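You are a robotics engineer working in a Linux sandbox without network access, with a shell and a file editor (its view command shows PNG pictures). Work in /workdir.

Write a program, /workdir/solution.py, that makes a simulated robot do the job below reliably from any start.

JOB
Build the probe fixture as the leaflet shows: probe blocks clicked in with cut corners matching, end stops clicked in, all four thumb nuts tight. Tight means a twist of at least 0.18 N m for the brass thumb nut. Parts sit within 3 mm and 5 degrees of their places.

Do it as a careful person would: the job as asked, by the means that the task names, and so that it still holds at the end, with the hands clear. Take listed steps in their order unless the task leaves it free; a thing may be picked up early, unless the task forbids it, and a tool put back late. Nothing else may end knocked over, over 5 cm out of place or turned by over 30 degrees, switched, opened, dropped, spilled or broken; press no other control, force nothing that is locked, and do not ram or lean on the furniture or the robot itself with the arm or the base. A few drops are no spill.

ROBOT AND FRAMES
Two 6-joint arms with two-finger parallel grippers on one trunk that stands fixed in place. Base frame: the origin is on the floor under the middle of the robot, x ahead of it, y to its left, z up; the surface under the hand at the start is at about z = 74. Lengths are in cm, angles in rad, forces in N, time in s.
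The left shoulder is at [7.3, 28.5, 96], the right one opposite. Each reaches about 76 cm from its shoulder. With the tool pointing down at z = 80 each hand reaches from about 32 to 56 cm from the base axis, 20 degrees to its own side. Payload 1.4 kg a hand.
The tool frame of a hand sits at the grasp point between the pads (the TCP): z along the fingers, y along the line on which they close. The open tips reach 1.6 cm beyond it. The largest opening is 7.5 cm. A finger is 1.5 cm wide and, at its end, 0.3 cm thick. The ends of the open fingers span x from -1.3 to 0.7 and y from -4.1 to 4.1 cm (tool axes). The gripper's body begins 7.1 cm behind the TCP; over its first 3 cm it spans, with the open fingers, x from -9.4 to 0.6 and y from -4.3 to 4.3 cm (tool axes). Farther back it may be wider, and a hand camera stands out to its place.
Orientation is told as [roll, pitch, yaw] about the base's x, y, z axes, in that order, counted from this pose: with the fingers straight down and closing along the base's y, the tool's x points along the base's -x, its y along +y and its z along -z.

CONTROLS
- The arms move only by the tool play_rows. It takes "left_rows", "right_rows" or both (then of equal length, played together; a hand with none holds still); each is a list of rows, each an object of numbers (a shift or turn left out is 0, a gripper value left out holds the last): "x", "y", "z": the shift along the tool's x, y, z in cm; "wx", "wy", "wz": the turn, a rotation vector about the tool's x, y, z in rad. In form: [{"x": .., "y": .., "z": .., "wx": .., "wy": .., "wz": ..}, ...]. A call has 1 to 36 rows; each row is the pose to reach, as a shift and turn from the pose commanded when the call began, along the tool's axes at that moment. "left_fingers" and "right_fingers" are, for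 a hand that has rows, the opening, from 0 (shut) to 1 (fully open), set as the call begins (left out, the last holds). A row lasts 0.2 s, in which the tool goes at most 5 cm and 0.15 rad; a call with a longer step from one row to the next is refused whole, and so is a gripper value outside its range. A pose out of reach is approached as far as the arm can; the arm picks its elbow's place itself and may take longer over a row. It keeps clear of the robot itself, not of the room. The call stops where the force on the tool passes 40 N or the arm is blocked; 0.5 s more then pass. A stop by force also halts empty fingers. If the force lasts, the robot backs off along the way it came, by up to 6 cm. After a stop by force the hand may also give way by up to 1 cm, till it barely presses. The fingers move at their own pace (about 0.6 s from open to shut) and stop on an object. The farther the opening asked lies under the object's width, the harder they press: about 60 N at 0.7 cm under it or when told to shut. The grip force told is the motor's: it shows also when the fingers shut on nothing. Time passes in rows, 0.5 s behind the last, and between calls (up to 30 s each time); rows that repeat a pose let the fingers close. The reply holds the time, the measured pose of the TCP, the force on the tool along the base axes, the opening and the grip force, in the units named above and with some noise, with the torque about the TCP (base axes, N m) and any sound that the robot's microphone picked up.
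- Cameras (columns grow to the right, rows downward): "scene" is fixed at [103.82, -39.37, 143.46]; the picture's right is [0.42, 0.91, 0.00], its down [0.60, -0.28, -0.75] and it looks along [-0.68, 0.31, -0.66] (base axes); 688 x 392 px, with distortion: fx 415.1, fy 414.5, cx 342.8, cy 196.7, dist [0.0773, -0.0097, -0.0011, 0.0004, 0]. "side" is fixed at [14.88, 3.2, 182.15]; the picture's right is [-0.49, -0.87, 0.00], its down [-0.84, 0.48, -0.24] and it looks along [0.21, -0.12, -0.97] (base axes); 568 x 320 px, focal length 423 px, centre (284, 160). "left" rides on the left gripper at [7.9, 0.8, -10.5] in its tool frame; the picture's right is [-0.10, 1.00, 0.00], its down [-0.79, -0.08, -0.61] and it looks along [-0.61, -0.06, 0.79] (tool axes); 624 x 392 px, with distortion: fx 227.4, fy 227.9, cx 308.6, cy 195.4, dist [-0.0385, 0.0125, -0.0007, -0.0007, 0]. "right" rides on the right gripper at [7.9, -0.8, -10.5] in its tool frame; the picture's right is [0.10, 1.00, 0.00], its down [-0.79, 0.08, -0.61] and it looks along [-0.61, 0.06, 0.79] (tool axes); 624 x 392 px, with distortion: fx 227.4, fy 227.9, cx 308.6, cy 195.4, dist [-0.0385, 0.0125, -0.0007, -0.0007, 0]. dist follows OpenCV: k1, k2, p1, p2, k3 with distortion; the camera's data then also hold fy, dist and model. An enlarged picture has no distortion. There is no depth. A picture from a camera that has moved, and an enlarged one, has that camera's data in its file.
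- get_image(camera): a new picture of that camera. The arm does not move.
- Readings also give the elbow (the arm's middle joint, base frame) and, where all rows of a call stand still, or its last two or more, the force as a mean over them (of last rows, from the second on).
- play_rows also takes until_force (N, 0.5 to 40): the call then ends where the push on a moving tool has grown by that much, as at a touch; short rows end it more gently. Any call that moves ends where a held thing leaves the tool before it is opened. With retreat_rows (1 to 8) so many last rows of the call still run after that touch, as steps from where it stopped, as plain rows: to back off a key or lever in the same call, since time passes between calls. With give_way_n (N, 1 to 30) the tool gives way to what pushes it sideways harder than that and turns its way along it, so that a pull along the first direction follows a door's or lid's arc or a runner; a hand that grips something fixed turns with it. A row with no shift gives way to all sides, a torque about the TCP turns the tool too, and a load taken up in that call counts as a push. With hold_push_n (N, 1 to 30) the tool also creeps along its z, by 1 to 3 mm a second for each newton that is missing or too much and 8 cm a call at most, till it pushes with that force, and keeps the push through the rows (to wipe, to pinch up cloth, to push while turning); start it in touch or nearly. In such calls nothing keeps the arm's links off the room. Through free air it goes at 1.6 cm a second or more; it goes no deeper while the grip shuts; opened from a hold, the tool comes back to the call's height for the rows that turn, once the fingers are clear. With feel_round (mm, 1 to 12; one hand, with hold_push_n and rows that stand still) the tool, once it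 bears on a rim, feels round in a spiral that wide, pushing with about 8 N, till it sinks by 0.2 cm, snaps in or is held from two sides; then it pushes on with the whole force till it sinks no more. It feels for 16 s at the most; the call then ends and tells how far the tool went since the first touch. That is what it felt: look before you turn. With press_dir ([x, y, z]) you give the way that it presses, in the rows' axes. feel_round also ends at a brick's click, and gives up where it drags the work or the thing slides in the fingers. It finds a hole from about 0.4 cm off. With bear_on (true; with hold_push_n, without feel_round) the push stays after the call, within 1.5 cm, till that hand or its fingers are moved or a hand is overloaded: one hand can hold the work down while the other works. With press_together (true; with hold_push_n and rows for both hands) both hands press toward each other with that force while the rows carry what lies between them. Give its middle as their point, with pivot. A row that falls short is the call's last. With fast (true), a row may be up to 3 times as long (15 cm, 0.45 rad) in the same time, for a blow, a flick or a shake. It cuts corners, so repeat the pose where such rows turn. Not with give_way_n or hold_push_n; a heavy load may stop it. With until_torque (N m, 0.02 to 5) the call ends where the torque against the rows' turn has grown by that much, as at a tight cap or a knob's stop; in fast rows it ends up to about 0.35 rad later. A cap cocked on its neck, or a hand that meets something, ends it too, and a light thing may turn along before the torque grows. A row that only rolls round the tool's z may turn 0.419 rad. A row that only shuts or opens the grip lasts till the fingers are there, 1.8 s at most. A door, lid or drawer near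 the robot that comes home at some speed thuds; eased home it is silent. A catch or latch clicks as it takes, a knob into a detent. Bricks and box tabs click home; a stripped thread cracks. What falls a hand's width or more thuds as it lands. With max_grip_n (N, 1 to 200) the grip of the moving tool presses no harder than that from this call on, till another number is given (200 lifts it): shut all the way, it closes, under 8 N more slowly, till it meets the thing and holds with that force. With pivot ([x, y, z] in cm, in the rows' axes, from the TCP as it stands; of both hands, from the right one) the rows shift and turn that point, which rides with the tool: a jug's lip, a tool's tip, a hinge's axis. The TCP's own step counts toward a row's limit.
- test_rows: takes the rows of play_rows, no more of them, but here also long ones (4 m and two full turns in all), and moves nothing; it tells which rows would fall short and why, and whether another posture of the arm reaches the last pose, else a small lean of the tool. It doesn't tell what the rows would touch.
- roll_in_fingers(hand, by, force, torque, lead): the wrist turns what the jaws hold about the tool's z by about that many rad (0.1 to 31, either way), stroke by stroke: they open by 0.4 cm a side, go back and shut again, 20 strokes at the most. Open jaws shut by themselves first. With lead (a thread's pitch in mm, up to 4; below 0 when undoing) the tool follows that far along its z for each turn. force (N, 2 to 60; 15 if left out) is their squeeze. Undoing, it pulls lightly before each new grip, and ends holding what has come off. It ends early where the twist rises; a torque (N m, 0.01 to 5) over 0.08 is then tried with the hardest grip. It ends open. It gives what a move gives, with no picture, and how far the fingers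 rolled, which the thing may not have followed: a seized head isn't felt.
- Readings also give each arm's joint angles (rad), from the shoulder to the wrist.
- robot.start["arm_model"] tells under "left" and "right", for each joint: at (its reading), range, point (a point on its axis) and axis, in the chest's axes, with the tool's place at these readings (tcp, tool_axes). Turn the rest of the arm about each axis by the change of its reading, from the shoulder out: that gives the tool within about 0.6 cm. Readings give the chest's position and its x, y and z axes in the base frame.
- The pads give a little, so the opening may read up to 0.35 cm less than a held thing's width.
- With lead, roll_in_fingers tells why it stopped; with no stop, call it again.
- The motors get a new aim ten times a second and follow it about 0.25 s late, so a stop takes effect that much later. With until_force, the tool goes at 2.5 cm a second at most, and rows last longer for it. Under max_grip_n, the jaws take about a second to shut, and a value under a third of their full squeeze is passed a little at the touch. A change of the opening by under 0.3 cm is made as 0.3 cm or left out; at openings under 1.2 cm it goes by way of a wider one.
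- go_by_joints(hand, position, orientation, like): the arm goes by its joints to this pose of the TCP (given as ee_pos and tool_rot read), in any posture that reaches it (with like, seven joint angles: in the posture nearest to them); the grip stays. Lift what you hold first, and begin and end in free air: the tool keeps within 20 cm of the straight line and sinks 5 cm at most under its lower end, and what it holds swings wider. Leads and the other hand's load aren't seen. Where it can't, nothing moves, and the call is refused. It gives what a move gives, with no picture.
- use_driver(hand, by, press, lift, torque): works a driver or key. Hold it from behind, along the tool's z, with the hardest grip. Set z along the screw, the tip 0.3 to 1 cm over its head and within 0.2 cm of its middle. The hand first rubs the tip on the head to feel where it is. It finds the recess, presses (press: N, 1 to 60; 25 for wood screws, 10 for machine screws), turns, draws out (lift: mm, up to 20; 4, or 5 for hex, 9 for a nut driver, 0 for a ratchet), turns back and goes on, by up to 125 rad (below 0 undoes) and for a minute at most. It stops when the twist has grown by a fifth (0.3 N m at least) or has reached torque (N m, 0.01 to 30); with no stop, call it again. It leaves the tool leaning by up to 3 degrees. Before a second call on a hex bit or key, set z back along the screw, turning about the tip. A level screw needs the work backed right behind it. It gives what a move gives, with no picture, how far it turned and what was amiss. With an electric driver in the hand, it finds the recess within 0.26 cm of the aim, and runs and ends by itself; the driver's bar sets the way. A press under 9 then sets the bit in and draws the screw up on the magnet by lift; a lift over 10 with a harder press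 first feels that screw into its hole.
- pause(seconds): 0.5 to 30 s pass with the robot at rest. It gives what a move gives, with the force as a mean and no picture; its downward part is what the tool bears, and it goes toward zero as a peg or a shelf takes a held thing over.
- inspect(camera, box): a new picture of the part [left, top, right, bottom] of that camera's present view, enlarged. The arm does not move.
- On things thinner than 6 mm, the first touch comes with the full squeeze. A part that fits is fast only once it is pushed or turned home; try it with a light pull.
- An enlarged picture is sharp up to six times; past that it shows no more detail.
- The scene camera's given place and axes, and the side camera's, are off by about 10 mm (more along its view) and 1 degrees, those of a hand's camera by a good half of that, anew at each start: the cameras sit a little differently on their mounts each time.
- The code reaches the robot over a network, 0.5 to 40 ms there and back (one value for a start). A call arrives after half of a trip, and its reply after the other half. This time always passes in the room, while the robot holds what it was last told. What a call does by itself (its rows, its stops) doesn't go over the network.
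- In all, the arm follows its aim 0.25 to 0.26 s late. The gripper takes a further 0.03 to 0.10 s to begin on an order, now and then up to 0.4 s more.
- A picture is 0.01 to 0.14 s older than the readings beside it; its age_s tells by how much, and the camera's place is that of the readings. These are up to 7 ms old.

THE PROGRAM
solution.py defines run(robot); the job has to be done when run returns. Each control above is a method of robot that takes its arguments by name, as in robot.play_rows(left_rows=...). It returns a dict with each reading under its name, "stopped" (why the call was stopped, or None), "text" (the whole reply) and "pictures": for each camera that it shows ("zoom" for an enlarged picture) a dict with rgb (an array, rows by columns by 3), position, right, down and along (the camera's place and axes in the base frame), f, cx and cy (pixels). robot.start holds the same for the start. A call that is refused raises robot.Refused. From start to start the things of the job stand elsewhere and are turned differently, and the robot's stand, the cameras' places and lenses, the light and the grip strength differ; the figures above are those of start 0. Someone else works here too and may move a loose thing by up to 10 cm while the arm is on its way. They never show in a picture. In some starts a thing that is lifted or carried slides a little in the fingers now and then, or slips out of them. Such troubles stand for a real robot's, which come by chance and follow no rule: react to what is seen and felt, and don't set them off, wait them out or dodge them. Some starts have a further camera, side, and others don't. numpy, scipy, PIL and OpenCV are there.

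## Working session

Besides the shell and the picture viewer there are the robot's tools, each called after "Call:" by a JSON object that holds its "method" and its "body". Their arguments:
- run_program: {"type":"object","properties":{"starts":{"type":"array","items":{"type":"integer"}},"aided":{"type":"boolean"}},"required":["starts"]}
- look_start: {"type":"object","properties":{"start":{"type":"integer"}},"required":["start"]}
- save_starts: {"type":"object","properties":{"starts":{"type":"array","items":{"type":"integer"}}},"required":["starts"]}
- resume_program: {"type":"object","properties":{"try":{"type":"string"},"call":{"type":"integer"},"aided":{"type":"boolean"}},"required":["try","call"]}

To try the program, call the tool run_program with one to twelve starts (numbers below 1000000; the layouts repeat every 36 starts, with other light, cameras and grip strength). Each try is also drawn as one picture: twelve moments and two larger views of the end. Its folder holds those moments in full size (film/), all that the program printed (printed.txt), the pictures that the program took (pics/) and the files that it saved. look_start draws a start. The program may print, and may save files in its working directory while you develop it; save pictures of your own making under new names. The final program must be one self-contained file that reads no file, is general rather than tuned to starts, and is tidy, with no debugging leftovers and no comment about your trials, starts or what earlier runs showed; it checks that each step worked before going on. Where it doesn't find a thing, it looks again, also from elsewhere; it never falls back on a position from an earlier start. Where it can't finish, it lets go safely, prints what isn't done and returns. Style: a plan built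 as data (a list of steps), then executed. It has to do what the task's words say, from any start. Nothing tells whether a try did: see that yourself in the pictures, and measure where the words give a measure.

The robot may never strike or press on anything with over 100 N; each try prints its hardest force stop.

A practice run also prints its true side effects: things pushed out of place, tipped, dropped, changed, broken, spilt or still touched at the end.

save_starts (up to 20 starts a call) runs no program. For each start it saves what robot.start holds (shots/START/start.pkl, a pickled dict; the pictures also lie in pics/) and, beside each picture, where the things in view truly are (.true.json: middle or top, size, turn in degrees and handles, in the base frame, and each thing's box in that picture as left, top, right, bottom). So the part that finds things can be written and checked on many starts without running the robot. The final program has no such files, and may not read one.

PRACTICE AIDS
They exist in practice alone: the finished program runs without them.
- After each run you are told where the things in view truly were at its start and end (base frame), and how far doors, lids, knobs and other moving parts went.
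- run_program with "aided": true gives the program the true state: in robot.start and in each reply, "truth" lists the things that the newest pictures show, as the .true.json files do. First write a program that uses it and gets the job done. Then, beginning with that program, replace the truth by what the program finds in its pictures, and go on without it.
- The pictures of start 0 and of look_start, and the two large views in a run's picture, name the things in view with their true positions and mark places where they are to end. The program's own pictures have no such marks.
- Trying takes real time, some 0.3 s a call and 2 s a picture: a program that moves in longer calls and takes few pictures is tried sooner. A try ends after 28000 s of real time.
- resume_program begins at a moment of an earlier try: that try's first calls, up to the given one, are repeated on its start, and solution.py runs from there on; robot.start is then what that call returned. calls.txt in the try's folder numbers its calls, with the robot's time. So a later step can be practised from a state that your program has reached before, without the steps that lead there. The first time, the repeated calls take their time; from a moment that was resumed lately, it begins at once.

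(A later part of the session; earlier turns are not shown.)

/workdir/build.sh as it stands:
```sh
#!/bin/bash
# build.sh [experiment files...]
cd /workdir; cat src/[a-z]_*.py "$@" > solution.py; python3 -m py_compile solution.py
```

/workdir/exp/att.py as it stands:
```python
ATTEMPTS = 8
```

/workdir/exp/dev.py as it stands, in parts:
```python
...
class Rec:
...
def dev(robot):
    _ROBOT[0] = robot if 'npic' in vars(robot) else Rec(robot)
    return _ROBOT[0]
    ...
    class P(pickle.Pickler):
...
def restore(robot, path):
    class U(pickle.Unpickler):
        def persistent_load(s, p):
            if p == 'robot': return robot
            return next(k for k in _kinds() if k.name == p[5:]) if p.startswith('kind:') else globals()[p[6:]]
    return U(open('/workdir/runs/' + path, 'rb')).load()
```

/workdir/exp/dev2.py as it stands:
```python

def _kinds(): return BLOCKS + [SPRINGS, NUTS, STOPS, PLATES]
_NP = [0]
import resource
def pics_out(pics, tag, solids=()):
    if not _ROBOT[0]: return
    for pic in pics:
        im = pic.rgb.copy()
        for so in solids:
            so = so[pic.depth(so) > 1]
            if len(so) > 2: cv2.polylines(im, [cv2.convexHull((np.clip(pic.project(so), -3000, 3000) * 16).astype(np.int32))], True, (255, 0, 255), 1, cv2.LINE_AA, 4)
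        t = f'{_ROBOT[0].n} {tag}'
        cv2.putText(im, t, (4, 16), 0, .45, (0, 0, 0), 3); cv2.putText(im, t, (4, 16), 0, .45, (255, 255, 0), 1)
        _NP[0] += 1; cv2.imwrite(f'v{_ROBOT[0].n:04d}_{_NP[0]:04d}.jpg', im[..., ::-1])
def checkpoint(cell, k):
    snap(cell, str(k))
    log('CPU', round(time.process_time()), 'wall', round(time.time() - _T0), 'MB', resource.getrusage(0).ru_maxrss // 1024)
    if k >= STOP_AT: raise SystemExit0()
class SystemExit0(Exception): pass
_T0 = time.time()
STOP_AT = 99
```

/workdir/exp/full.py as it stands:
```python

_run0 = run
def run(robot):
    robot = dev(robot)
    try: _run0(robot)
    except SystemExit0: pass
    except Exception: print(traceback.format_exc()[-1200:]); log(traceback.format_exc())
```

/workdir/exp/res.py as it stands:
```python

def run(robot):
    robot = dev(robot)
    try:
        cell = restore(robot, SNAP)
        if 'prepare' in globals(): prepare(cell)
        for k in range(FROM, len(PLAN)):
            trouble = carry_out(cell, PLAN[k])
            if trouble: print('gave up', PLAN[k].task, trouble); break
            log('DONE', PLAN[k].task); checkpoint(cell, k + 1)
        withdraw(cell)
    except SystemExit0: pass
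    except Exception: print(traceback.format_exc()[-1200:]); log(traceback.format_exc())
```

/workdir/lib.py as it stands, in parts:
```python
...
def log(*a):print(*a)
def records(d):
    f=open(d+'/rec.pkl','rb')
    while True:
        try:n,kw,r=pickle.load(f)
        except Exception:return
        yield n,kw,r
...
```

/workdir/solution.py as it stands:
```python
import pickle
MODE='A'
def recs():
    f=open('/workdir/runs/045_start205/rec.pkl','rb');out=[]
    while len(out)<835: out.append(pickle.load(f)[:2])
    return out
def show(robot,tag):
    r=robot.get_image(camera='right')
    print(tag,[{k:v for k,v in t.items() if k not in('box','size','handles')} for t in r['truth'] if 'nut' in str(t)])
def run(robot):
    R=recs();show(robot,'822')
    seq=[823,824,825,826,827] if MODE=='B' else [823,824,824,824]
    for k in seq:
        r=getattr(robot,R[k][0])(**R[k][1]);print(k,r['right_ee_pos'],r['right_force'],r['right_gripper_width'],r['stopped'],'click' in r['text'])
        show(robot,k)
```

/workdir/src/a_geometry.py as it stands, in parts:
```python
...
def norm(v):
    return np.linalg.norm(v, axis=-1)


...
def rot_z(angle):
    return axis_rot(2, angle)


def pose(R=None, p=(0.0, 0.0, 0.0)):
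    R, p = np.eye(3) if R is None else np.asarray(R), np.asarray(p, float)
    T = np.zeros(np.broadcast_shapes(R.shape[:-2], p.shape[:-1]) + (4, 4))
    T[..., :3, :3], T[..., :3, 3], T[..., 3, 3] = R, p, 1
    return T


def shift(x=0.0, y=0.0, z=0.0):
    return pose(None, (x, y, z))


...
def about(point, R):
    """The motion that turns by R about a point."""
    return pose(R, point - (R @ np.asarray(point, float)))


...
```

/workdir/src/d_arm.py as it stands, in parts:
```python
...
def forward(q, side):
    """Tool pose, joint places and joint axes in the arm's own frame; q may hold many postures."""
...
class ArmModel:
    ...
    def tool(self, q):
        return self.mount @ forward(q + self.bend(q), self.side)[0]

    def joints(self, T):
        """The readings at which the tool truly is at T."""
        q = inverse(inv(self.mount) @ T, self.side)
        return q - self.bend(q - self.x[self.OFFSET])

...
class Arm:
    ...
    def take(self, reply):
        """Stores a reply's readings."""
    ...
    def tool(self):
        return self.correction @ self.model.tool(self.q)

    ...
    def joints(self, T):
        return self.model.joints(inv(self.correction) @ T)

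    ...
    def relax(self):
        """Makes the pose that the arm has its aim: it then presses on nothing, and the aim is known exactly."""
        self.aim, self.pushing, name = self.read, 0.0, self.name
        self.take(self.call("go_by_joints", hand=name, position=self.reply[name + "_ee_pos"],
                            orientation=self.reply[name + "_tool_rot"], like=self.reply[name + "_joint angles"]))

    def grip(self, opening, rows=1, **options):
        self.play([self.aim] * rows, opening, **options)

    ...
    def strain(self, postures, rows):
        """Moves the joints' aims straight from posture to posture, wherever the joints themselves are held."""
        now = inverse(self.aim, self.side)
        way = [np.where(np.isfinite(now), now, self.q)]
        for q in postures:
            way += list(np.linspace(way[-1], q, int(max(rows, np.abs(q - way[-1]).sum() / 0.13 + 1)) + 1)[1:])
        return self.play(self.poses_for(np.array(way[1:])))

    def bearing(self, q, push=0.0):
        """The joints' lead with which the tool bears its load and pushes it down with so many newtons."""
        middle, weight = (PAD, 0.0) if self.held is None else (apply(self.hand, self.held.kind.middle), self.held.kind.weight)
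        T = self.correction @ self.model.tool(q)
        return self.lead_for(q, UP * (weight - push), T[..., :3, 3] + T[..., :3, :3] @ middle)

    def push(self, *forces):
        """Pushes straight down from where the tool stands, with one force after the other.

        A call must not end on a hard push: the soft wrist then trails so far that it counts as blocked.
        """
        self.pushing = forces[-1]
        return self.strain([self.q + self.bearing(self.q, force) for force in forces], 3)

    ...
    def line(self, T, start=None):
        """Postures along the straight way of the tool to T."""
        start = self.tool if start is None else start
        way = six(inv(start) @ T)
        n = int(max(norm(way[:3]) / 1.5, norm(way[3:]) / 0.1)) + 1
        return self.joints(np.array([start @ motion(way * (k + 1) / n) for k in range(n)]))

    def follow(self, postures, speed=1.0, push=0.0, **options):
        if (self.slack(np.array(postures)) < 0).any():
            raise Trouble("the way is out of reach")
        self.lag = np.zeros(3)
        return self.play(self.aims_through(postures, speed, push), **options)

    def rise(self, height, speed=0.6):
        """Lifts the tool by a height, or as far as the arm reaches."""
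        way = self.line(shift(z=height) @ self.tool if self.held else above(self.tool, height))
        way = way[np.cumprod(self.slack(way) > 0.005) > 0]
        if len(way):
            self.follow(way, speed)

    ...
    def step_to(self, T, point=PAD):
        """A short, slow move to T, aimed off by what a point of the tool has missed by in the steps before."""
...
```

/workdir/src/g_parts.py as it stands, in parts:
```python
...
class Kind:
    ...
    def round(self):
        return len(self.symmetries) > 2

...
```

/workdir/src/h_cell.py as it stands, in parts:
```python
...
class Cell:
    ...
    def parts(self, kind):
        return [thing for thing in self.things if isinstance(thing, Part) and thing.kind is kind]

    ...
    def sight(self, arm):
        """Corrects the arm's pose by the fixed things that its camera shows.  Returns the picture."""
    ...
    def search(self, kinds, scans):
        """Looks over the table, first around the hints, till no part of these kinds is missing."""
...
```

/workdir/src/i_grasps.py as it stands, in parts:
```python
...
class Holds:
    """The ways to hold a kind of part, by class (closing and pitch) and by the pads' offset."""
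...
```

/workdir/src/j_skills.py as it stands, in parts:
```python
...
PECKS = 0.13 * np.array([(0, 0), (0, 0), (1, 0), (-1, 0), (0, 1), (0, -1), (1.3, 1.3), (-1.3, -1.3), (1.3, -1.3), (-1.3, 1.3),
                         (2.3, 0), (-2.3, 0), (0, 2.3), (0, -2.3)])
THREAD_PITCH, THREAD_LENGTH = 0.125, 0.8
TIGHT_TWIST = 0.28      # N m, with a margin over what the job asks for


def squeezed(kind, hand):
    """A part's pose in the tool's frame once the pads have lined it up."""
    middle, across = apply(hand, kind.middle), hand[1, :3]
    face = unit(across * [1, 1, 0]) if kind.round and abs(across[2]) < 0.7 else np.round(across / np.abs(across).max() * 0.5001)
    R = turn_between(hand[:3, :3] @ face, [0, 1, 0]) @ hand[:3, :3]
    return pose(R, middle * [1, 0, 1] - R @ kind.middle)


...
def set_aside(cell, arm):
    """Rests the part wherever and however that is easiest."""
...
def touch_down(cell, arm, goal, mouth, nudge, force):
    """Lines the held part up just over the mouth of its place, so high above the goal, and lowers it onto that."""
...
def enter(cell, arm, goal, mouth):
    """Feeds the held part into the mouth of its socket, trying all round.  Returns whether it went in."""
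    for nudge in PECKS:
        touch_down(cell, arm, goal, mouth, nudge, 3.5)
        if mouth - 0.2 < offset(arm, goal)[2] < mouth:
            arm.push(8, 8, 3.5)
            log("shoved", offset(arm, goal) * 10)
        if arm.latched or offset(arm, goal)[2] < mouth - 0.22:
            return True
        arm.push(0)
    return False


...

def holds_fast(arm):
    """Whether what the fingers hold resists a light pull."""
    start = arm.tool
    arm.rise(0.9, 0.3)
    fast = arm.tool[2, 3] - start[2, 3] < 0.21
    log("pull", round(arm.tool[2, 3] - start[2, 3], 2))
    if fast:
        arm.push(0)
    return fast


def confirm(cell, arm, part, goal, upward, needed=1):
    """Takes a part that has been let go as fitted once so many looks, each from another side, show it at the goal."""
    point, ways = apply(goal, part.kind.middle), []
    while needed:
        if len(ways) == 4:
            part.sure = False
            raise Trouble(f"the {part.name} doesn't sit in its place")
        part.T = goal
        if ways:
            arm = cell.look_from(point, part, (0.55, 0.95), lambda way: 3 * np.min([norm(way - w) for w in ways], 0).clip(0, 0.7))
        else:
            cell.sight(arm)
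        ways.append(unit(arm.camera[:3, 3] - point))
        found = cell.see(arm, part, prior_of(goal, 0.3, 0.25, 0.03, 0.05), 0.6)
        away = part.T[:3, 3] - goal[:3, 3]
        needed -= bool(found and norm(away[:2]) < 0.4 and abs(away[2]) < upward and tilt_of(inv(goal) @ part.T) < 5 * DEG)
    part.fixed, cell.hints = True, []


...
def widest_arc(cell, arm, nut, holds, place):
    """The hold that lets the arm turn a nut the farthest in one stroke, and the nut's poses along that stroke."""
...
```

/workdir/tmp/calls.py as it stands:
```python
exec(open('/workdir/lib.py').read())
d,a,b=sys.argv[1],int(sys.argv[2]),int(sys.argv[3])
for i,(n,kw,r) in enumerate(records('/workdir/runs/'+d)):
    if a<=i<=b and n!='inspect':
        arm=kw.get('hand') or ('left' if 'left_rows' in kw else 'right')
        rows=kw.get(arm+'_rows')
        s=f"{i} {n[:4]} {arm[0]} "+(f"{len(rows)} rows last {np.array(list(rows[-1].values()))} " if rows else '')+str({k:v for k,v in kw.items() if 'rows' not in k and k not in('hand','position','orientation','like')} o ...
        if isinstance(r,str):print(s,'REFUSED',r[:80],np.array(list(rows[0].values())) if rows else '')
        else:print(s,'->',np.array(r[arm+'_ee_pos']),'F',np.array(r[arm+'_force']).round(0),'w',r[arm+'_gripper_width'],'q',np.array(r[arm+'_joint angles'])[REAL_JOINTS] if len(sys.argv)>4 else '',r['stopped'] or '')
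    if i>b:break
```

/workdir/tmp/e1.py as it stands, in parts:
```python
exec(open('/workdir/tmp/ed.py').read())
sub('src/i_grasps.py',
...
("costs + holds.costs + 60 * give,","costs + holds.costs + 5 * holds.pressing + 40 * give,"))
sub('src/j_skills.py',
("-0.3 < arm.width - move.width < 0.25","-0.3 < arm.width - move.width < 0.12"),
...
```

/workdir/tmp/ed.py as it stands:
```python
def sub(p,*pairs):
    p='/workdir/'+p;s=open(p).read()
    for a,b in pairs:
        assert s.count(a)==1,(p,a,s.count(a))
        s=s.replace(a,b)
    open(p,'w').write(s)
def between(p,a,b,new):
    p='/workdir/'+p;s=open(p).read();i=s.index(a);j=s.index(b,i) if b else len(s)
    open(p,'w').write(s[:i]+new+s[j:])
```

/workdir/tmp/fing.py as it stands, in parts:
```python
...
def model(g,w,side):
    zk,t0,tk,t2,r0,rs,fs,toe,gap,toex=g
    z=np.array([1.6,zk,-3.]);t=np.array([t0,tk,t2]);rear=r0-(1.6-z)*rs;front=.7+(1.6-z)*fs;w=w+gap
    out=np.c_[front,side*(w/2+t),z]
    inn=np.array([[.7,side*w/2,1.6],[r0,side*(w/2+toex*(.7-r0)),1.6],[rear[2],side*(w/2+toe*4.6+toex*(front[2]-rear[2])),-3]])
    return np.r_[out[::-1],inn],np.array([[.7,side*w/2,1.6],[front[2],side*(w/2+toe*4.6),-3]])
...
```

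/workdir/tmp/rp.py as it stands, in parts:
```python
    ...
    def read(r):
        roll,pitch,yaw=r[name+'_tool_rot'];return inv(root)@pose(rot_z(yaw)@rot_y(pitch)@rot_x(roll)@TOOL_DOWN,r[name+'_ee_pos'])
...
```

```bash
cd /workdir && ./build.sh exp/dev.py exp/dev2.py exp/att.py exp/full.py && cat > tmp/pull2.py <<'E'
exec(open('/workdir/lib.py').read())
import glob
rows=[]
for f in sorted(glob.glob('/workdir/runs/04[25]_*/log.txt')):
    L=open(f).read().split('\n');want={}
    for i,l in enumerate(L):
        if re.search(r'\] pull ',l): want[int(l[1:].split()[0])]=(float(l.split()[-1]),any('not on its post' in m for m in L[i:i+8]),'first stroke' in ''.join(L[i-3:i]))
    for k,(n,kw,r) in enumerate(records(f[:-8])):
        if k in want:
            name='left' if 'left_rows' in kw else 'right';q=np.array(r[name+'_joint angles'])[REAL_JOINTS]
            T,places,axes=forward(q,1 if name=='right' else -1)
            lever=(axes*np.cross(T[:3,3]-places,UP)).sum(-1)
            c=(lever**2/STIFFNESS).sum()/100
            rows.append((c,*want[k],f[18:26]))
rows.sort()
for lo,hi in ((0,.3),(.3,.35),(.35,.4),(.4,.45),(.45,.5),(.5,.6),(.6,.7),(.7,.8),(.8,2)):
    r=[x for x in rows if lo<=x[0]<hi]
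    print(lo,hi,len([x for x in r if x[1]<.3]),'fast',sorted(x[1] for x in r if x[1]<0.3 and not x[2])[-6:],'free',sorted(x[1] for x in r if x[1]>=0.3)[:6],'lost',[(round(x[0],2),x[1]) for x in r if x[2]])
E
OMP_NUM_THREADS=1 python3 tmp/pull2.py
```

```text
0 0.3 26 fast [0.12, 0.12, 0.12, 0.12, 0.12, 0.12] free [0.5, 0.52, 0.52, 0.52, 0.53, 0.53] lost []
0.3 0.35 14 fast [0.08, 0.09, 0.09, 0.1, 0.1, 0.11] free [0.76] lost []
0.35 0.4 12 fast [0.08, 0.08, 0.1, 0.11, 0.12, 0.19] free [] lost []
0.4 0.45 16 fast [0.1, 0.12, 0.12, 0.14, 0.14, 0.15] free [0.39, 0.41, 0.48, 0.5, 0.5, 0.51] lost []
0.45 0.5 5 fast [0.03, 0.05, 0.07, 0.08, 0.11] free [0.43, 0.63] lost []
0.5 0.6 12 fast [0.08, 0.09, 0.1, 0.1, 0.13, 0.16] free [0.35, 0.91, 0.93, 0.96] lost []
0.6 0.7 2 fast [0.05, 0.12] free [] lost []
0.7 0.8 7 fast [0.06, 0.07, 0.09, 0.1, 0.14] free [0.4] lost [(np.float64(0.72), 0.24), (np.float64(0.73), 0.15)]
0.8 2 0 fast [] free [] lost []
```

```bash
cd /workdir; grep -h "stopped" runs/04[125]*/log.txt | grep -v "torque grew" | cut -d']' -f2- | sed 's/[0-9.]\+/N/g' | cut -c1-150 | sort | uniq -c | sort -rn
```

```text
     45  stopped stopped in row N (right hand): the arm was blocked; the commanded pose is now the measured one []
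     10  stopped stopped in row N (left hand): the arm was blocked; the commanded pose is now the measured one []
      5  stopped stopped in row N (left hand): the held thing left the tool; the commanded pose is now the measured one []
      4  stopped stopped in row N (right hand): the held thing left the tool; the commanded pose is now the measured one []
      2  stopped stopped in row N (right hand): the arm was blocked (hand on something outside); the commanded pose is now the measured one []
      1  stopped stopped in row N (left hand): the force on the tool passed its limit at N N (the readings are from after the stop); the commanded pose is now
      1  stopped out of reach ["as the arm can: row N (row N: the arm would meet the robot's body; short by N cm and N rad)"]
      1  TROUBLE tighten a thumb nut on the near right post - the right arm was stopped on its way
      1  TROUBLE tighten a thumb nut on the far left post - the right arm was stopped on its way
      1  TROUBLE put a spring on the far right post - the right arm was stopped on its way
      1  TROUBLE lay the floating plate on the springs - the left arm was stopped on its way
```

```bash
cd /workdir && python3 - <<'E'
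exec(open('tmp/ed.py').read())
between('src/j_skills.py','def holds_fast','def confirm','''def holds_fast(arm):
    """Whether what the fingers hold resists a light pull, which would lift a free hand by as much as the joints give."""
    start, give = arm.tool[2, 3], (arm.model.tool(arm.q + arm.bearing(arm.q, -LIGHT_PULL)) - arm.model.tool(arm.q))[2, 3]
    arm.push(-LIGHT_PULL)
    risen = arm.tool[2, 3] - start
    log("pull", "give", round(give, 2), round(risen, 2))
    arm.push(0)
    return risen < 0.22 * give


''')
sub('src/j_skills.py',('''TIGHT_TWIST = 0.28      # N m, with a margin over what the job asks for
''','''TIGHT_TWIST = 0.28      # N m, with a margin over what the job asks for
LIGHT_PULL = 4.5        # N
'''),
('''    for nudge in PECKS:
        touch_down(cell, arm, poses[0], mouth, nudge, 2.5)''','''    for nudge in PECKS[:6]:
        touch_down(cell, arm, poses[0], mouth, nudge, 2.5)'''))
E
cat > exp/r1.py <<'E'

SNAP,FROM,STOP_AT='045_start205/snap_10.pkl',10,12
ATTEMPTS=3
def prepare(cell):
    global fetch
    arm=cell.arms[1];arm.take(arm.robot.start);cell.out=[arm];arm.relax()
    arm.push(0);log('first',holds_fast(arm))
    nut=min((n for n in cell.parts(NUTS)),key=lambda n:norm(n.middle-[-16.1,-11.3,1.7]))
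    arm.correction=np.eye(4)
    R=inv(arm.tool)[:3,:3]
    arm.held=nut;arm.hand=squeezed(NUTS,pose(R,np.array([-0.05,0,0.75])-R@NUTS.middle));arm.grip_view=None
    nut.T=arm.tool@arm.hand
    arm.rise(2);set_aside(cell,arm)
E
./build.sh exp/dev.py exp/dev2.py exp/r1.py exp/res.py
```

```text
(no output)
```

Call:
{"method": "resume_program", "body": {"try": "runs/045_start205", "call": 822}}

```text
start 205: the program ran to its end; ended at 2068 s after 440 calls; force stops 0; side effects: none; picture: runs/048_start205/film.png
truly, at the start (base frame, cm): white floating plate middle [54.8, 41.6, 75.3], turned -71.0 degrees; steel spring middle [65.7, -18.3, 74.7], turned 90.0 degrees; steel spring middle [67.1, -13.9, 75.3], turned 136.0 degrees; steel spring middle [39.9, -11.1, 75.3], turned 79.0 degrees; steel spring middle [58.0, -35.8, 75.3], turned -74.0 degrees; red probe block middle [61.0, -22.3, 76.3], turned -90.0 degrees; yellow probe block middle [42.2, 19.4, 75.5], turned 164.0 degrees; blue probe block middle [61.0, -16.8, 76.3], turned -90.0 degrees; green probe block middle [71.7, -33.7, 75.5], turned -66.0 degrees; brass thumb nut middle [39.0, -3.3, 75.0], turned 173.0 degrees; orange end stop middle [55.2, -11.3, 75.8], turned -90.0 degrees; brass thumb nut middle [44.8, -16.8, 75.7], turned -90.0 degrees; orange end stop middle [55.2, -16.8, 75.8], turned -90.0 degrees; brass thumb nut middle [44.8, -22.3, 75.7], turned -90.0 degrees; orange end stop middle [55.2, -22.3, 75.8], turned -90.0 degrees; brass thumb nut middle [36.1, -31.2, 75.0], turned 156.0 degrees
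truly, at the end (base frame, cm): white floating plate middle [55.0, 8.1, 79.7], turned -90.0 degrees; steel spring middle [49.2, 17.3, 77.1], turned -74.0 degrees; steel spring middle [60.8, -1.2, 77.1], turned 150.0 degrees; red probe block middle [58.3, 9.9, 77.4], turned -90.0 degrees; yellow probe block middle [58.3, 6.0, 77.4], turned -90.0 degrees; blue probe block middle [51.7, 10.0, 77.4], turned -89.0 degrees; green probe block middle [51.7, 6.1, 77.4], turned -90.0 degrees; brass thumb nut middle [49.2, 17.2, 80.0], turned 16.0 degrees; orange end stop middle [55.2, -11.2, 75.8], turned -90.0 degrees; brass thumb nut middle [60.8, 17.2, 80.0], turned 82.0 degrees; orange end stop middle [55.2, -16.7, 75.8], turned -90.0 degrees; brass thumb nut middle [60.8, -1.2, 80.0], turned 38.0 degrees; orange end stop middle [55.2, -22.2, 75.8], turned -90.0 degrees; brass thumb nut middle [38.0, 1.0, 75.0], turned 153.0 degrees; orange end stop middle [55.1, -27.7, 75.8], turned -90.0 degrees; brown fixture base middle [55.0, 8.0, 76.9], turned -90.0 degrees
```

```bash
cd /workdir; grep -E "pick|touched|first|pull|DONE|TROUBLE|Trace|arc|run down" runs/048_start205/log.txt | cut -c1-130
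```

```text
[3 1292s] pull give 3.49 2.38
[4 1293s] first False
[21 1314s] pick thumb nut right cost 5.3 open 4.4 lean 52 rest None 
[32 1336s] arc 14
[45 1350s] touched [0. 0.] [-0.13  0.63  7.25]
[46 1354s] first stroke [-1.37  2.06  6.89]
[48 1356s] pull give 3.37 0.11
[51 1361s] run down right 12 lean 45
[250 1693s] DONE tighten a thumb nut on the far right post
[258 1701s] pick thumb nut right cost 5.6 open 4.4 lean 0 rest [-17.  -7.   0.   0.   0.   0.] 
[285 1740s] pick thumb nut left cost 1.4 open 4.4 lean 7 rest None 
[289 1756s] TROUBLE tighten a thumb nut on the near left post - the left arm was stopped on its way
[300 1767s] pick thumb nut right cost 5.6 open 4.4 lean 0 rest [-19. -13.   0.   0.   0.   0.] 
[327 1807s] pick thumb nut left cost 1.4 open 4.4 lean 7 rest None 
[340 1837s] arc 31
[353 1855s] touched [0. 0.] [0.3  0.79 5.89]
[354 1861s] first stroke [-0.42 -3.1   5.36]
[356 1863s] pull give 1.42 0.08
[359 1867s] run down left 32 lean 0
[440 2068s] DONE tighten a thumb nut on the near left post
```

```bash
cd /workdir && W=200 ./lg 048_start205 276 302 "marks"; python3 tmp/calls.py 048_start205 284 292 q | cut -c1-260; grep -n "def route" -B2 -A42 src/e_room.py
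```

```text
285 identify thumb nut 2 [-17.1 -7.12 1.78] up [-0. 0. 1.] yaw -1 m 0.77 fill 0.96 score 11.8 gap 0.31
285 pick thumb nut left cost 1.4 open 4.4 lean 7 rest None 
288 stopped out of reach ['as the arm can: row 7 (row 7: joint 4 at its end (1 is at the shoulder); short by 0.7 cm and 0.035 rad)']
289 TROUBLE tighten a thumb nut on the near left post - the left arm was stopped on its way
300 identify thumb nut 2 [-16.21 -47.11 1.49] up [-0. 0. 1.] yaw -1 m 0.82 fill 0.97 score 12.2 gap 0.02
300 pick thumb nut right cost 5.6 open 4.4 lean 0 rest [-19. -13. 0. 0. 0. 0.] 
286 play r 15 rows last [ 20.25 -17.34 -28.28   0.51  -0.27   0.75]  -> [ 33.88 -42.74 100.56] F [ 5. -2.  2.] w 7.5 q [-0.41  0.1   1.6   1.22  1.62  0.03] 
287 go_b r  -> [ 33.9  -42.72 100.53] F [0. 1. 0.] w 7.5 q [-0.41  0.1   1.6   1.22  1.62  0.03] 
288 play l 22 rows last [ 25.15   2.93 -12.84   0.68   0.39   1.66] {'left_fingers': 0.5813333333333334} -> [ 27.55  37.87 104.12] F [0. 1. 1.] w 4.47 q [-0.35 -0.02  1.59  1.53  1.5  -0.31] 
289 go_b l  -> [ 27.55  37.91 104.12] F [1. 0. 0.] w 4.47 q [-0.35 -0.01  1.59  1.53  1.5  -0.31] 
290 play l 3 rows last [-0.03  0.05  0.   -0.   -0.   -0.  ]  -> [ 27.55  37.91 104.12] F [-0.  0.  0.] w 4.47 q [-0.35 -0.01  1.59  1.53  1.5  -0.31] 
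291 play l 7 rows last [-5.43  3.92  3.94 -0.12 -0.12 -0.44]  -> [ 33.15  41.61 100.46] F [ 1.  0. -0.] w 4.47 q [-0.41  0.09  1.61  1.25  1.59  0.07] 
292 go_b l  -> [ 33.16  41.57 100.47] F [-1.  0. -1.] w 4.47 q [-0.41  0.09  1.61  1.25  1.58  0.07] 
72-
73-
74:def route(arm, things, T, width, load=None, start=None):
75-    """Postures of a free way to the pose T, from where the arm is or from the pose `start`.
76-
77-    The gap that is kept grows from what it is at either end.
78-    """
79-    ends, rng = np.array([arm.tool if start is None else start, T]), np.random.default_rng(0)
80-    first, last = arm.joints(ends)
81-    if arm.slack(last) < 0:
82-        raise Trouble("the way is out of reach")
83-    first, gaps = np.where(np.isfinite(first), first, arm.q), np.maximum(clearance(things, ends, width, load), [-9, 0])
84-
85-    def free(way, margin):
86-        tools = arm.correction @ arm.model.tool(np.concatenate([np.linspace(a, b, int(np.abs(b - a).max() / 0.035) + 3)
87-                                                                for a, b in zip(way, way[1:])]))
88-        apart = (tools - ends[:, None])[..., :3, :]
89-        need = gaps[:, None] + 0.06 * margin * (norm(apart[..., 3]) + 3.5 * norm(norm(apart[..., :3])))
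90-        return (clearance(things, tools, width, load) > np.minimum(need.min(0), margin) - 0.07).all()
91-
92-    for margin in (2.0, 0.7):
93-        for rises in ((0, 0), (3, 0), (0, 3), (3, 3), (7, 2), (2, 7), (7, 7), (12, 4), (4, 12), (12, 12)):
94-            way = [raised(arm, end, rise) for end, rise in zip(ends, rises) if rise] + [last]
95-            if (arm.slack(np.array(way)) >= 0).all() and free([first] + way, margin):
96-                return way
97-        outs, ins = (list(itertools.islice((q for q in exits(arm, end, rng) if free([posture, q], margin)), 8))
98-                     for end, posture in zip(ends, (first, last)))
99-        for way in sorted(itertools.product(outs, ins, [last]), key=lambda way: norm(np.diff([first, *way], axis=0)).sum()):
100-            if free(way[:2], margin):
101-                return list(way)
102-    raise Trouble("no free way found")
103-
104-
105-def tool_turn(yaw, pitch=0.0, roll=0.0):
106-    """The tool's axes; with a pitch above 0 the fingers point away from the camera's side."""
107-    return rot_z(yaw) @ rot_y(-np.asarray(pitch)) @ rot_x(roll) @ TOOL_DOWN
108-
109-
110-def viewpoints(arm, things, target, near, far, rng, margin=2.5, band=(-0.5, -0.17), lean=0.4, steepness=(0.0, 1.0)):
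111-    """Free tool poses, and their postures, from which the camera sees the target in this band of its picture."""
112-    n = 3000
113-    heading = math.atan2(*(target - arm.model.mount[:3, 3])[1::-1])
114-    R = tool_turn(heading + rng.uniform(-2, 2, n), rng.normal(0.1, lean, n), rng.normal(0, 0.3, n))
115-    rays = unit(np.c_[rng.uniform(-0.6, 0.6, n), rng.uniform(*band, n), np.ones(n)])
116-    seen_at = apply(arm.model.eye, rays * rng.uniform(near, far, (n, 1)))
```

```bash
cd /workdir; for f in runs/045*/log.txt; do grep -E "stroke |DONE tighten" $f | grep -v first | awk '/DONE/{printf "%s | ", s; s=""; next} /torque/{ n=split($0,a,"["); m=split(a[n-0],b," "); t=$0; sub(/ \[[^\[]*$/,"",t); k=split(t,c," "); s=s " " $4 ":" c[k]; next} {if (s!="") s=s " ."}' ; echo; done
```

```text
 0.11:5 0.1:1 |  0.01:6 0:2 |  0.15:16 0.11:0 |  0.15:13 0.12:1 | 
 0.13:5 0.12:1 |  0.18:19 0.13:0 |  0.13:5 0.12:1 |  0.13:9 0.11:1 | 
 0.15:11 0.13:3 |  0.18:21 0.12:1 |  0.13:3 0.13:2 |  0.19:29 0.12:1 | 
 0.13:6 0.12:2 |  0.18:20 0.12:1 |  0.18:29 0.1:1 |  0.13:7 0.12:7 0.1:3 | 
 0.14:13 0.1:1 |  0.09:12 0.06:0 |  0.15:18 0.11:3 |  0.15:14 0.12:2 | 
 0.16:14 0.12:2 |  0.02:7 0.0:3 |  0.15:22 0.1:2 |  0.15:12 0.12:21 0.07:1 | 
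 0.04:0 . 0:0 |  0.14:9 0.11:1 |  0.13:2 0.13:2 |  0.12:20 0.07:4 | 
 0.18:23 0.12:3 |  0.15:13 0.12:0 |  0.1:4 0.09:1 |  0.1:6 0.08:2 | 
 0.14:7 0.12:3 |  0.12:9 0.1:1 |  0.15:17 0.11:1 |  0.15:26 0.09:2 | 
 0.15:12 0.12:0 |  0.12:2 0.12:2 |  0.13:6 0.12:2 |  0.13:10 0.11:2 | 
 0.13:9 0.11:1 |  0.08:3 0.07:0 |  0.15:14 0.12:3 |  0.11:1 0.11:1 | 
 0.13:10 0.11:2 |  0.18:19 0.13:3 |  0.2:30 0.12:2 |  0.15:11 0.13:1 | 
```

```bash
cd /workdir && cat > exp/x_tight.py <<'E'

def run(robot):
    robot=dev(robot);cell=restore(robot,'045_start205/snap_10.pkl')
    arm=cell.arms[1];arm.take(robot.start);cell.out=[arm];arm.relax();arm.correction=np.eye(4)
    nut=min((n for n in cell.parts(NUTS)),key=lambda n:norm(n.middle-[-16.1,-11.3,1.7]))
    R=inv(arm.tool)[:3,:3]
    arm.held=nut;arm.hand=squeezed(NUTS,pose(R,np.array([-0.05,0,0.75])-R@NUTS.middle));nut.T=arm.tool@arm.hand
    arm.rise(3);set_aside(cell,arm)
    nut=next(n for n in cell.parts(NUTS) if n.fixed);goal=nut.T
    holds=Holds.of(NUTS);holds=holds.tools[np.abs(holds.pitches)<50*DEG,0]
    arm=cell.arms[0];hold,poses=widest_arc(cell,arm,nut,holds,goal[:3,3]);P=poses[1]
    cell.go(arm,shift(z=HOVER)@P@hold,3.8);cell.sight(arm)
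    def yaw():
        r=robot.get_image(camera='left');return [t['yaw'] for t in r['truth'] if 'nut' in t['name'] and t['centre'][1]>15]
    print('lean',math.degrees(math.acos(-hold[2,2])),'before',yaw())
    arm.follow(arm.line(shift(z=0.1)@P@hold),0.5);arm.relax();arm.step_to(shift(z=0.1)@P@hold);arm.step_to(shift(z=0.1)@P@hold)
    arm.grip(0,max_grip_n=100);arm.push(0);q0=arm.q.copy();print('gripped',yaw())
    _,places,axes=forward(q0,arm.side);lead=(axes@arm.model.mount[:3,:3].T)[:,2]/STIFFNESS
    for tw in (0,0.1,0.15,0.2,0.25,0.3,0.35,0.4,0.5,0.6,0.8):
        arm.strain([arm.q-lead*tw],3);r=robot.pause(seconds=0.5);arm.take(r)
        print('asked',tw,'torque read',r['left_wrist_torque'],'nut',yaw())
    arm.push(0);arm.grip(3.8);arm.rise(4)
E
./build.sh exp/dev.py exp/dev2.py exp/x_tight.py
```

```text
(no output)
```

Call:
{"method": "resume_program", "body": {"try": "runs/045_start205", "call": 822, "aided": true}}

```text
start 205: the program ran to its end; ended at 1348 s after 59 calls; force stops 0; side effects: none; picture: runs/049_start205/film.png
truly, at the start (base frame, cm): white floating plate middle [54.8, 41.6, 75.3], turned -71.0 degrees; steel spring middle [65.7, -18.3, 74.7], turned 90.0 degrees; steel spring middle [67.1, -13.9, 75.3], turned 136.0 degrees; steel spring middle [39.9, -11.1, 75.3], turned 79.0 degrees; steel spring middle [58.0, -35.8, 75.3], turned -74.0 degrees; red probe block middle [61.0, -22.3, 76.3], turned -90.0 degrees; yellow probe block middle [42.2, 19.4, 75.5], turned 164.0 degrees; blue probe block middle [61.0, -16.8, 76.3], turned -90.0 degrees; green probe block middle [71.7, -33.7, 75.5], turned -66.0 degrees; brass thumb nut middle [39.0, -3.3, 75.0], turned 173.0 degrees; orange end stop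 middle [55.2, -11.3, 75.8], turned -90.0 degrees; brass thumb nut middle [44.8, -16.8, 75.7], turned -90.0 degrees; orange end stop middle [55.2, -16.8, 75.8], turned -90.0 degrees; brass thumb nut middle [44.8, -22.3, 75.7], turned -90.0 degrees; orange end stop middle [55.2, -22.3, 75.8], turned -90.0 degrees; brass thumb nut middle [36.1, -31.2, 75.0], turned 156.0 degrees
truly, at the end (base frame, cm): white floating plate middle [54.9, 8.1, 79.7], turned -90.0 degrees; steel spring middle [49.1, 17.3, 77.1], turned -74.0 degrees; steel spring middle [60.8, -1.2, 77.1], turned 150.0 degrees; red probe block middle [58.3, 10.0, 77.4], turned -90.0 degrees; yellow probe block middle [58.3, 6.1, 77.4], turned -90.0 degrees; blue probe block middle [51.7, 10.0, 77.4], turned -89.0 degrees; green probe block middle [51.7, 6.1, 77.4], turned -90.0 degrees; brass thumb nut middle [39.1, -39.5, 75.0], turned 133.0 degrees; orange end stop middle [55.2, -11.2, 75.8], turned -90.0 degrees; brass thumb nut middle [60.8, 17.2, 80.0], turned 81.0 degrees; orange end stop middle [55.2, -16.7, 75.8], turned -90.0 degrees; brass thumb nut middle [44.8, -22.2, 75.7], turned -90.0 degrees; orange end stop middle [55.2, -22.2, 75.8], turned -90.0 degrees; brass thumb nut middle [36.1, -31.2, 75.0], turned 156.0 degrees; orange end stop middle [55.2, -27.7, 75.8], turned -90.0 degrees; brown fixture base middle [55.0, 8.0, 76.9], turned -90.0 degrees
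lean 37.5 before [82.0]
gripped [82.0]
asked 0 torque read [-0.04, -0.11, -0.05] nut [82.0]
asked 0.1 torque read [0.09, 0.22, 0.07] nut [82.0]
asked 0.15 torque read [-0.14, -0.21, -0.02] nut [82.0]
asked 0.2 torque read [-0.01, -0.07, 0.07] nut [82.0]
asked 0.25 torque read [-0.01, -0.04, 0.03] nut [82.0]
asked 0.3 torque read [-0.01, 0.03, 0.12] nut [82.0]
asked 0.35 torque read [-0.05, 0.18, 0.16] nut [82.0]
asked 0.4 torque read [-0.09, 0.03, 0.18] nut [82.0]
asked 0.5 torque read [-0.08, 0.06, 0.13] nut [81.0]
asked 0.6 torque read [-0.2, -0.27, 0.22] nut [81.0]
asked 0.8 torque read [-0.29, -0.31, 0.17] nut [81.0]
```

```bash
cd /workdir && python3 - <<'E'
s=open('exp/x_tight.py').read()
i=s.index("    _,places,axes");j=s.index("    arm.push(0);arm.grip(3.8)")
s=s[:i]+'''    T0=arm.tool
    for a in (0,0.03,0.06,0.08,0.1,0.12,0.14,0.16,0.18,0.2,0.23,0.26,0.3):
        arm.strain([arm.joints(about(goal[:3,3],rot_z(-a))@T0)],3);r=robot.pause(seconds=0.5);arm.take(r)
        tq=np.array(r['left_wrist_torque'])+np.cross(arm.tool[:3,3]-goal[:3,3],r['left_force'])/100
        lag=six(arm.model.mount@arm.aim@inv(arm.model.mount@arm.read))[5]
        print('turn',a,'hand',round(six(arm.tool@inv(T0))[5],3),'lag',round(lag,3),'torque about the post',round(tq[2],2),'nut',yaw())
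'''+s[j:]
open('exp/x_tight.py','w').write(s)
E
./build.sh exp/dev.py exp/dev2.py exp/x_tight.py
```

```text
(no output)
```

Call:
{"method": "resume_program", "body": {"try": "runs/045_start205", "call": 822, "aided": true}}

```text
start 205: the program ran to its end; ended at 1353 s after 65 calls; force stops 0; side effects: none; picture: runs/050_start205/film.png
truly, at the start (base frame, cm): white floating plate middle [54.8, 41.6, 75.3], turned -71.0 degrees; steel spring middle [65.7, -18.3, 74.7], turned 90.0 degrees; steel spring middle [67.1, -13.9, 75.3], turned 136.0 degrees; steel spring middle [39.9, -11.1, 75.3], turned 79.0 degrees; steel spring middle [58.0, -35.8, 75.3], turned -74.0 degrees; red probe block middle [61.0, -22.3, 76.3], turned -90.0 degrees; yellow probe block middle [42.2, 19.4, 75.5], turned 164.0 degrees; blue probe block middle [61.0, -16.8, 76.3], turned -90.0 degrees; green probe block middle [71.7, -33.7, 75.5], turned -66.0 degrees; brass thumb nut middle [39.0, -3.3, 75.0], turned 173.0 degrees; orange end stop middle [55.2, -11.3, 75.8], turned -90.0 degrees; brass thumb nut middle [44.8, -16.8, 75.7], turned -90.0 degrees; orange end stop middle [55.2, -16.8, 75.8], turned -90.0 degrees; brass thumb nut middle [44.8, -22.3, 75.7], turned -90.0 degrees; orange end stop middle [55.2, -22.3, 75.8], turned -90.0 degrees; brass thumb nut middle [36.1, -31.2, 75.0], turned 156.0 degrees
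truly, at the end (base frame, cm): white floating plate middle [54.9, 8.1, 79.7], turned -90.0 degrees; steel spring middle [49.1, 17.3, 77.1], turned -74.0 degrees; steel spring middle [60.8, -1.2, 77.1], turned 150.0 degrees; red probe block middle [58.3, 10.0, 77.4], turned -90.0 degrees; yellow probe block middle [58.3, 6.1, 77.4], turned -90.0 degrees; blue probe block middle [51.7, 10.0, 77.4], turned -89.0 degrees; green probe block middle [51.7, 6.1, 77.4], turned -90.0 degrees; brass thumb nut middle [39.2, -39.5, 75.0], turned 133.0 degrees; orange end stop middle [55.2, -11.2, 75.8], turned -90.0 degrees; brass thumb nut middle [60.8, 17.2, 80.0], turned 71.0 degrees; orange end stop middle [55.2, -16.7, 75.8], turned -90.0 degrees; brass thumb nut middle [44.8, -22.2, 75.7], turned -90.0 degrees; orange end stop middle [55.2, -22.2, 75.8], turned -90.0 degrees; brass thumb nut middle [36.1, -31.2, 75.0], turned 156.0 degrees; orange end stop middle [55.2, -27.7, 75.8], turned -90.0 degrees; brown fixture base middle [55.0, 8.0, 76.9], turned -90.0 degrees
lean 37.5 before [82.0]
gripped [82.0]
turn 0 hand 0.002 lag -0.002 torque about the post -0.04 nut [82.0]
turn 0.03 hand -0.009 lag -0.021 torque about the post 0.19 nut [82.0]
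turn 0.06 hand -0.03 lag -0.029 torque about the post 0.17 nut [80.0]
turn 0.08 hand -0.049 lag -0.031 torque about the post 0.19 nut [80.0]
turn 0.1 hand -0.063 lag -0.036 torque about the post 0.22 nut [79.0]
turn 0.12 hand -0.08 lag -0.04 torque about the post 0.24 nut [78.0]
turn 0.14 hand -0.1 lag -0.039 torque about the post 0.25 nut [77.0]
turn 0.16 hand -0.121 lag -0.039 torque about the post 0.24 nut [76.0]
turn 0.18 hand -0.135 lag -0.045 torque about the post 0.28 nut [76.0]
turn 0.2 hand -0.157 lag -0.043 torque about the post 0.27 nut [75.0]
turn 0.23 hand -0.189 lag -0.041 torque about the post 0.32 nut [74.0]
turn 0.26 hand -0.21 lag -0.05 torque about the post 0.31 nut [73.0]
turn 0.3 hand -0.251 lag -0.049 torque about the post 0.32 nut [71.0]
```

```bash
cd /workdir && python3 - <<'E'
s=open('exp/x_tight.py').read()
i=s.index("    arm.grip(0,max_grip_n=100)")
s=s[:i]+'''    def at(P):
        arm.follow(arm.line(shift(z=0.1)@P@hold),0.7);arm.relax();arm.step_to(shift(z=0.1)@P@hold);arm.step_to(shift(z=0.1)@P@hold)
        arm.grip(0,max_grip_n=200);arm.push(0);print('grip',arm.reply['left_gripper_force'],arm.width)
    def sweep(angles):
        T0=arm.tool
        for a in angles:
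            st=arm.strain([arm.joints(about(goal[:3,3],rot_z(-a))@T0)],2);txt=arm.reply['text'];r=robot.pause(seconds=0.5);arm.take(r)
            tq=np.array(r['left_wrist_torque'])+np.cross(arm.tool[:3,3]-goal[:3,3],r['left_force'])/100
            lag=six(arm.model.mount@arm.aim@inv(arm.model.mount@arm.read))[5]
            print(f"{a:.2f} hand {six(arm.tool@inv(T0))[5]*57.3:.0f} lag {lag:.3f} tq {tq[2]:.2f} nut",yaw(),'CRACK'*('crack' in txt+r['text']),st or '')
        arm.push(0);arm.grip(3.8)
    print(len(poses));at(poses[7]);sweep(-np.arange(1,8)*0.1)
    at(poses[0]);sweep(np.arange(1,21)*0.07)
    at(poses[0]);sweep(np.arange(1,14)*0.1)
    arm.rise(4)
'''
open('exp/x_tight2.py','w').write(s)
E
./build.sh exp/dev.py exp/dev2.py exp/x_tight2.py
```

```text
(no output)
```

Call:
{"method": "resume_program", "body": {"try": "runs/045_start205", "call": 822, "aided": true}}

```text
start 205: the program ran to its end; ended at 1437 s after 165 calls; force stops 0; side effects: none; picture: runs/051_start205/film.png
truly, at the start (base frame, cm): white floating plate middle [54.8, 41.6, 75.3], turned -71.0 degrees; steel spring middle [65.7, -18.3, 74.7], turned 90.0 degrees; steel spring middle [67.1, -13.9, 75.3], turned 136.0 degrees; steel spring middle [39.9, -11.1, 75.3], turned 79.0 degrees; steel spring middle [58.0, -35.8, 75.3], turned -74.0 degrees; red probe block middle [61.0, -22.3, 76.3], turned -90.0 degrees; yellow probe block middle [42.2, 19.4, 75.5], turned 164.0 degrees; blue probe block middle [61.0, -16.8, 76.3], turned -90.0 degrees; green probe block middle [71.7, -33.7, 75.5], turned -66.0 degrees; brass thumb nut middle [39.0, -3.3, 75.0], turned 173.0 degrees; orange end stop middle [55.2, -11.3, 75.8], turned -90.0 degrees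; brass thumb nut middle [44.8, -16.8, 75.7], turned -90.0 degrees; orange end stop middle [55.2, -16.8, 75.8], turned -90.0 degrees; brass thumb nut middle [44.8, -22.3, 75.7], turned -90.0 degrees; orange end stop middle [55.2, -22.3, 75.8], turned -90.0 degrees; brass thumb nut middle [36.1, -31.2, 75.0], turned 156.0 degrees
truly, at the end (base frame, cm): white floating plate middle [54.9, 8.1, 79.7], turned -90.0 degrees; steel spring middle [49.2, 17.3, 77.1], turned -74.0 degrees; steel spring middle [60.8, -1.2, 77.1], turned 150.0 degrees; steel spring middle [60.8, 17.2, 77.1], turned 95.0 degrees; red probe block middle [58.3, 10.0, 77.4], turned -90.0 degrees; yellow probe block middle [58.3, 6.1, 77.4], turned -90.0 degrees; blue probe block middle [51.7, 10.0, 77.4], turned -89.0 degrees; green probe block middle [51.7, 6.1, 77.4], turned -90.0 degrees; brass thumb nut middle [39.0, -39.3, 75.0], turned 134.0 degrees; orange end stop middle [55.2, -11.2, 75.8], turned -90.0 degrees; brass thumb nut middle [60.8, 17.2, 80.0], turned 63.0 degrees; orange end stop middle [55.2, -16.7, 75.8], turned -90.0 degrees; brass thumb nut middle [44.8, -22.2, 75.7], turned -90.0 degrees; orange end stop middle [55.2, -22.2, 75.8], turned -90.0 degrees; brass thumb nut middle [36.1, -31.2, 75.0], turned 156.0 degrees; orange end stop middle [55.2, -27.7, 75.8], turned -90.0 degrees
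lean 37.5 before [82.0]
16
grip 54.6 2.5
-0.10 hand 4 lag 0.027 tq -0.14 nut [86.0]  
-0.20 hand 10 lag 0.018 tq -0.08 nut [92.0]  
-0.30 hand 16 lag 0.019 tq -0.11 nut [98.0]  
-0.40 hand 22 lag 0.015 tq -0.05 nut [104.0]  
-0.50 hand 27 lag 0.022 tq -0.03 nut [109.0]  
-0.60 hand 33 lag 0.018 tq -0.06 nut [115.0]  
-0.70 hand 40 lag 0.009 tq -0.10 nut [121.0]  
grip 53.9 2.44
0.07 hand -3 lag -0.015 tq 0.10 nut [118.0]  
0.14 hand -8 lag -0.008 tq 0.09 nut [114.0]  
0.21 hand -11 lag -0.011 tq 0.13 nut [110.0]  
0.28 hand -15 lag -0.012 tq 0.05 nut [106.0]  
0.35 hand -19 lag -0.012 tq 0.08 nut [102.0]  
0.42 hand -23 lag -0.011 tq 0.06 nut [98.0]  
0.49 hand -27 lag -0.012 tq 0.08 nut [94.0]  
0.56 hand -31 lag -0.020 tq 0.06 nut [90.0]  
0.63 hand -35 lag -0.021 tq 0.16 nut [86.0]  
0.70 hand -38 lag -0.036 tq 0.22 nut [83.0]  
0.77 hand -42 lag -0.037 tq 0.26 nut [80.0]  
0.84 hand -45 lag -0.048 tq 0.32 nut [77.0]  
0.91 hand -49 lag -0.049 tq 0.37 nut [73.0]  
0.98 hand -53 lag -0.048 tq 0.45 nut [71.0]  
1.05 hand -57 lag -0.057 tq 0.49 nut [69.0]  
1.12 hand -61 lag -0.054 tq 0.45 nut [68.0]  
1.19 hand -65 lag -0.051 tq 0.35 nut [68.0]  
1.26 hand -70 lag -0.041 tq 0.34 nut [67.0]  
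1.33 hand -74 lag -0.034 tq 0.21 nut [67.0]  
1.40 hand -79 lag -0.025 tq 0.14 nut [67.0]  
grip 54.0 2.46
0.10 hand -4 lag -0.030 tq 0.30 nut [67.0]  
0.20 hand -10 lag -0.032 tq 0.21 nut [67.0]  
0.30 hand -16 lag -0.023 tq 0.08 nut [66.0]  
0.40 hand -21 lag -0.031 tq 0.23 nut [66.0]  
0.50 hand -26 lag -0.052 tq 0.39 nut [66.0]  
0.60 hand -31 lag -0.057 tq 0.43 nut [65.0]  
0.70 hand -37 lag -0.047 tq 0.36 nut [65.0]  
0.80 hand -44 lag -0.040 tq 0.32 nut [65.0]  
0.90 hand -50 lag -0.033 tq 0.22 nut [65.0]  
1.00 hand -55 lag -0.045 tq 0.29 nut [64.0]  
1.10 hand -60 lag -0.061 tq 0.53 nut [64.0]  
1.20 hand -66 lag -0.057 tq 0.41 nut [63.0]  
1.30 hand -72 lag -0.040 tq 0.37 nut [63.0]
```

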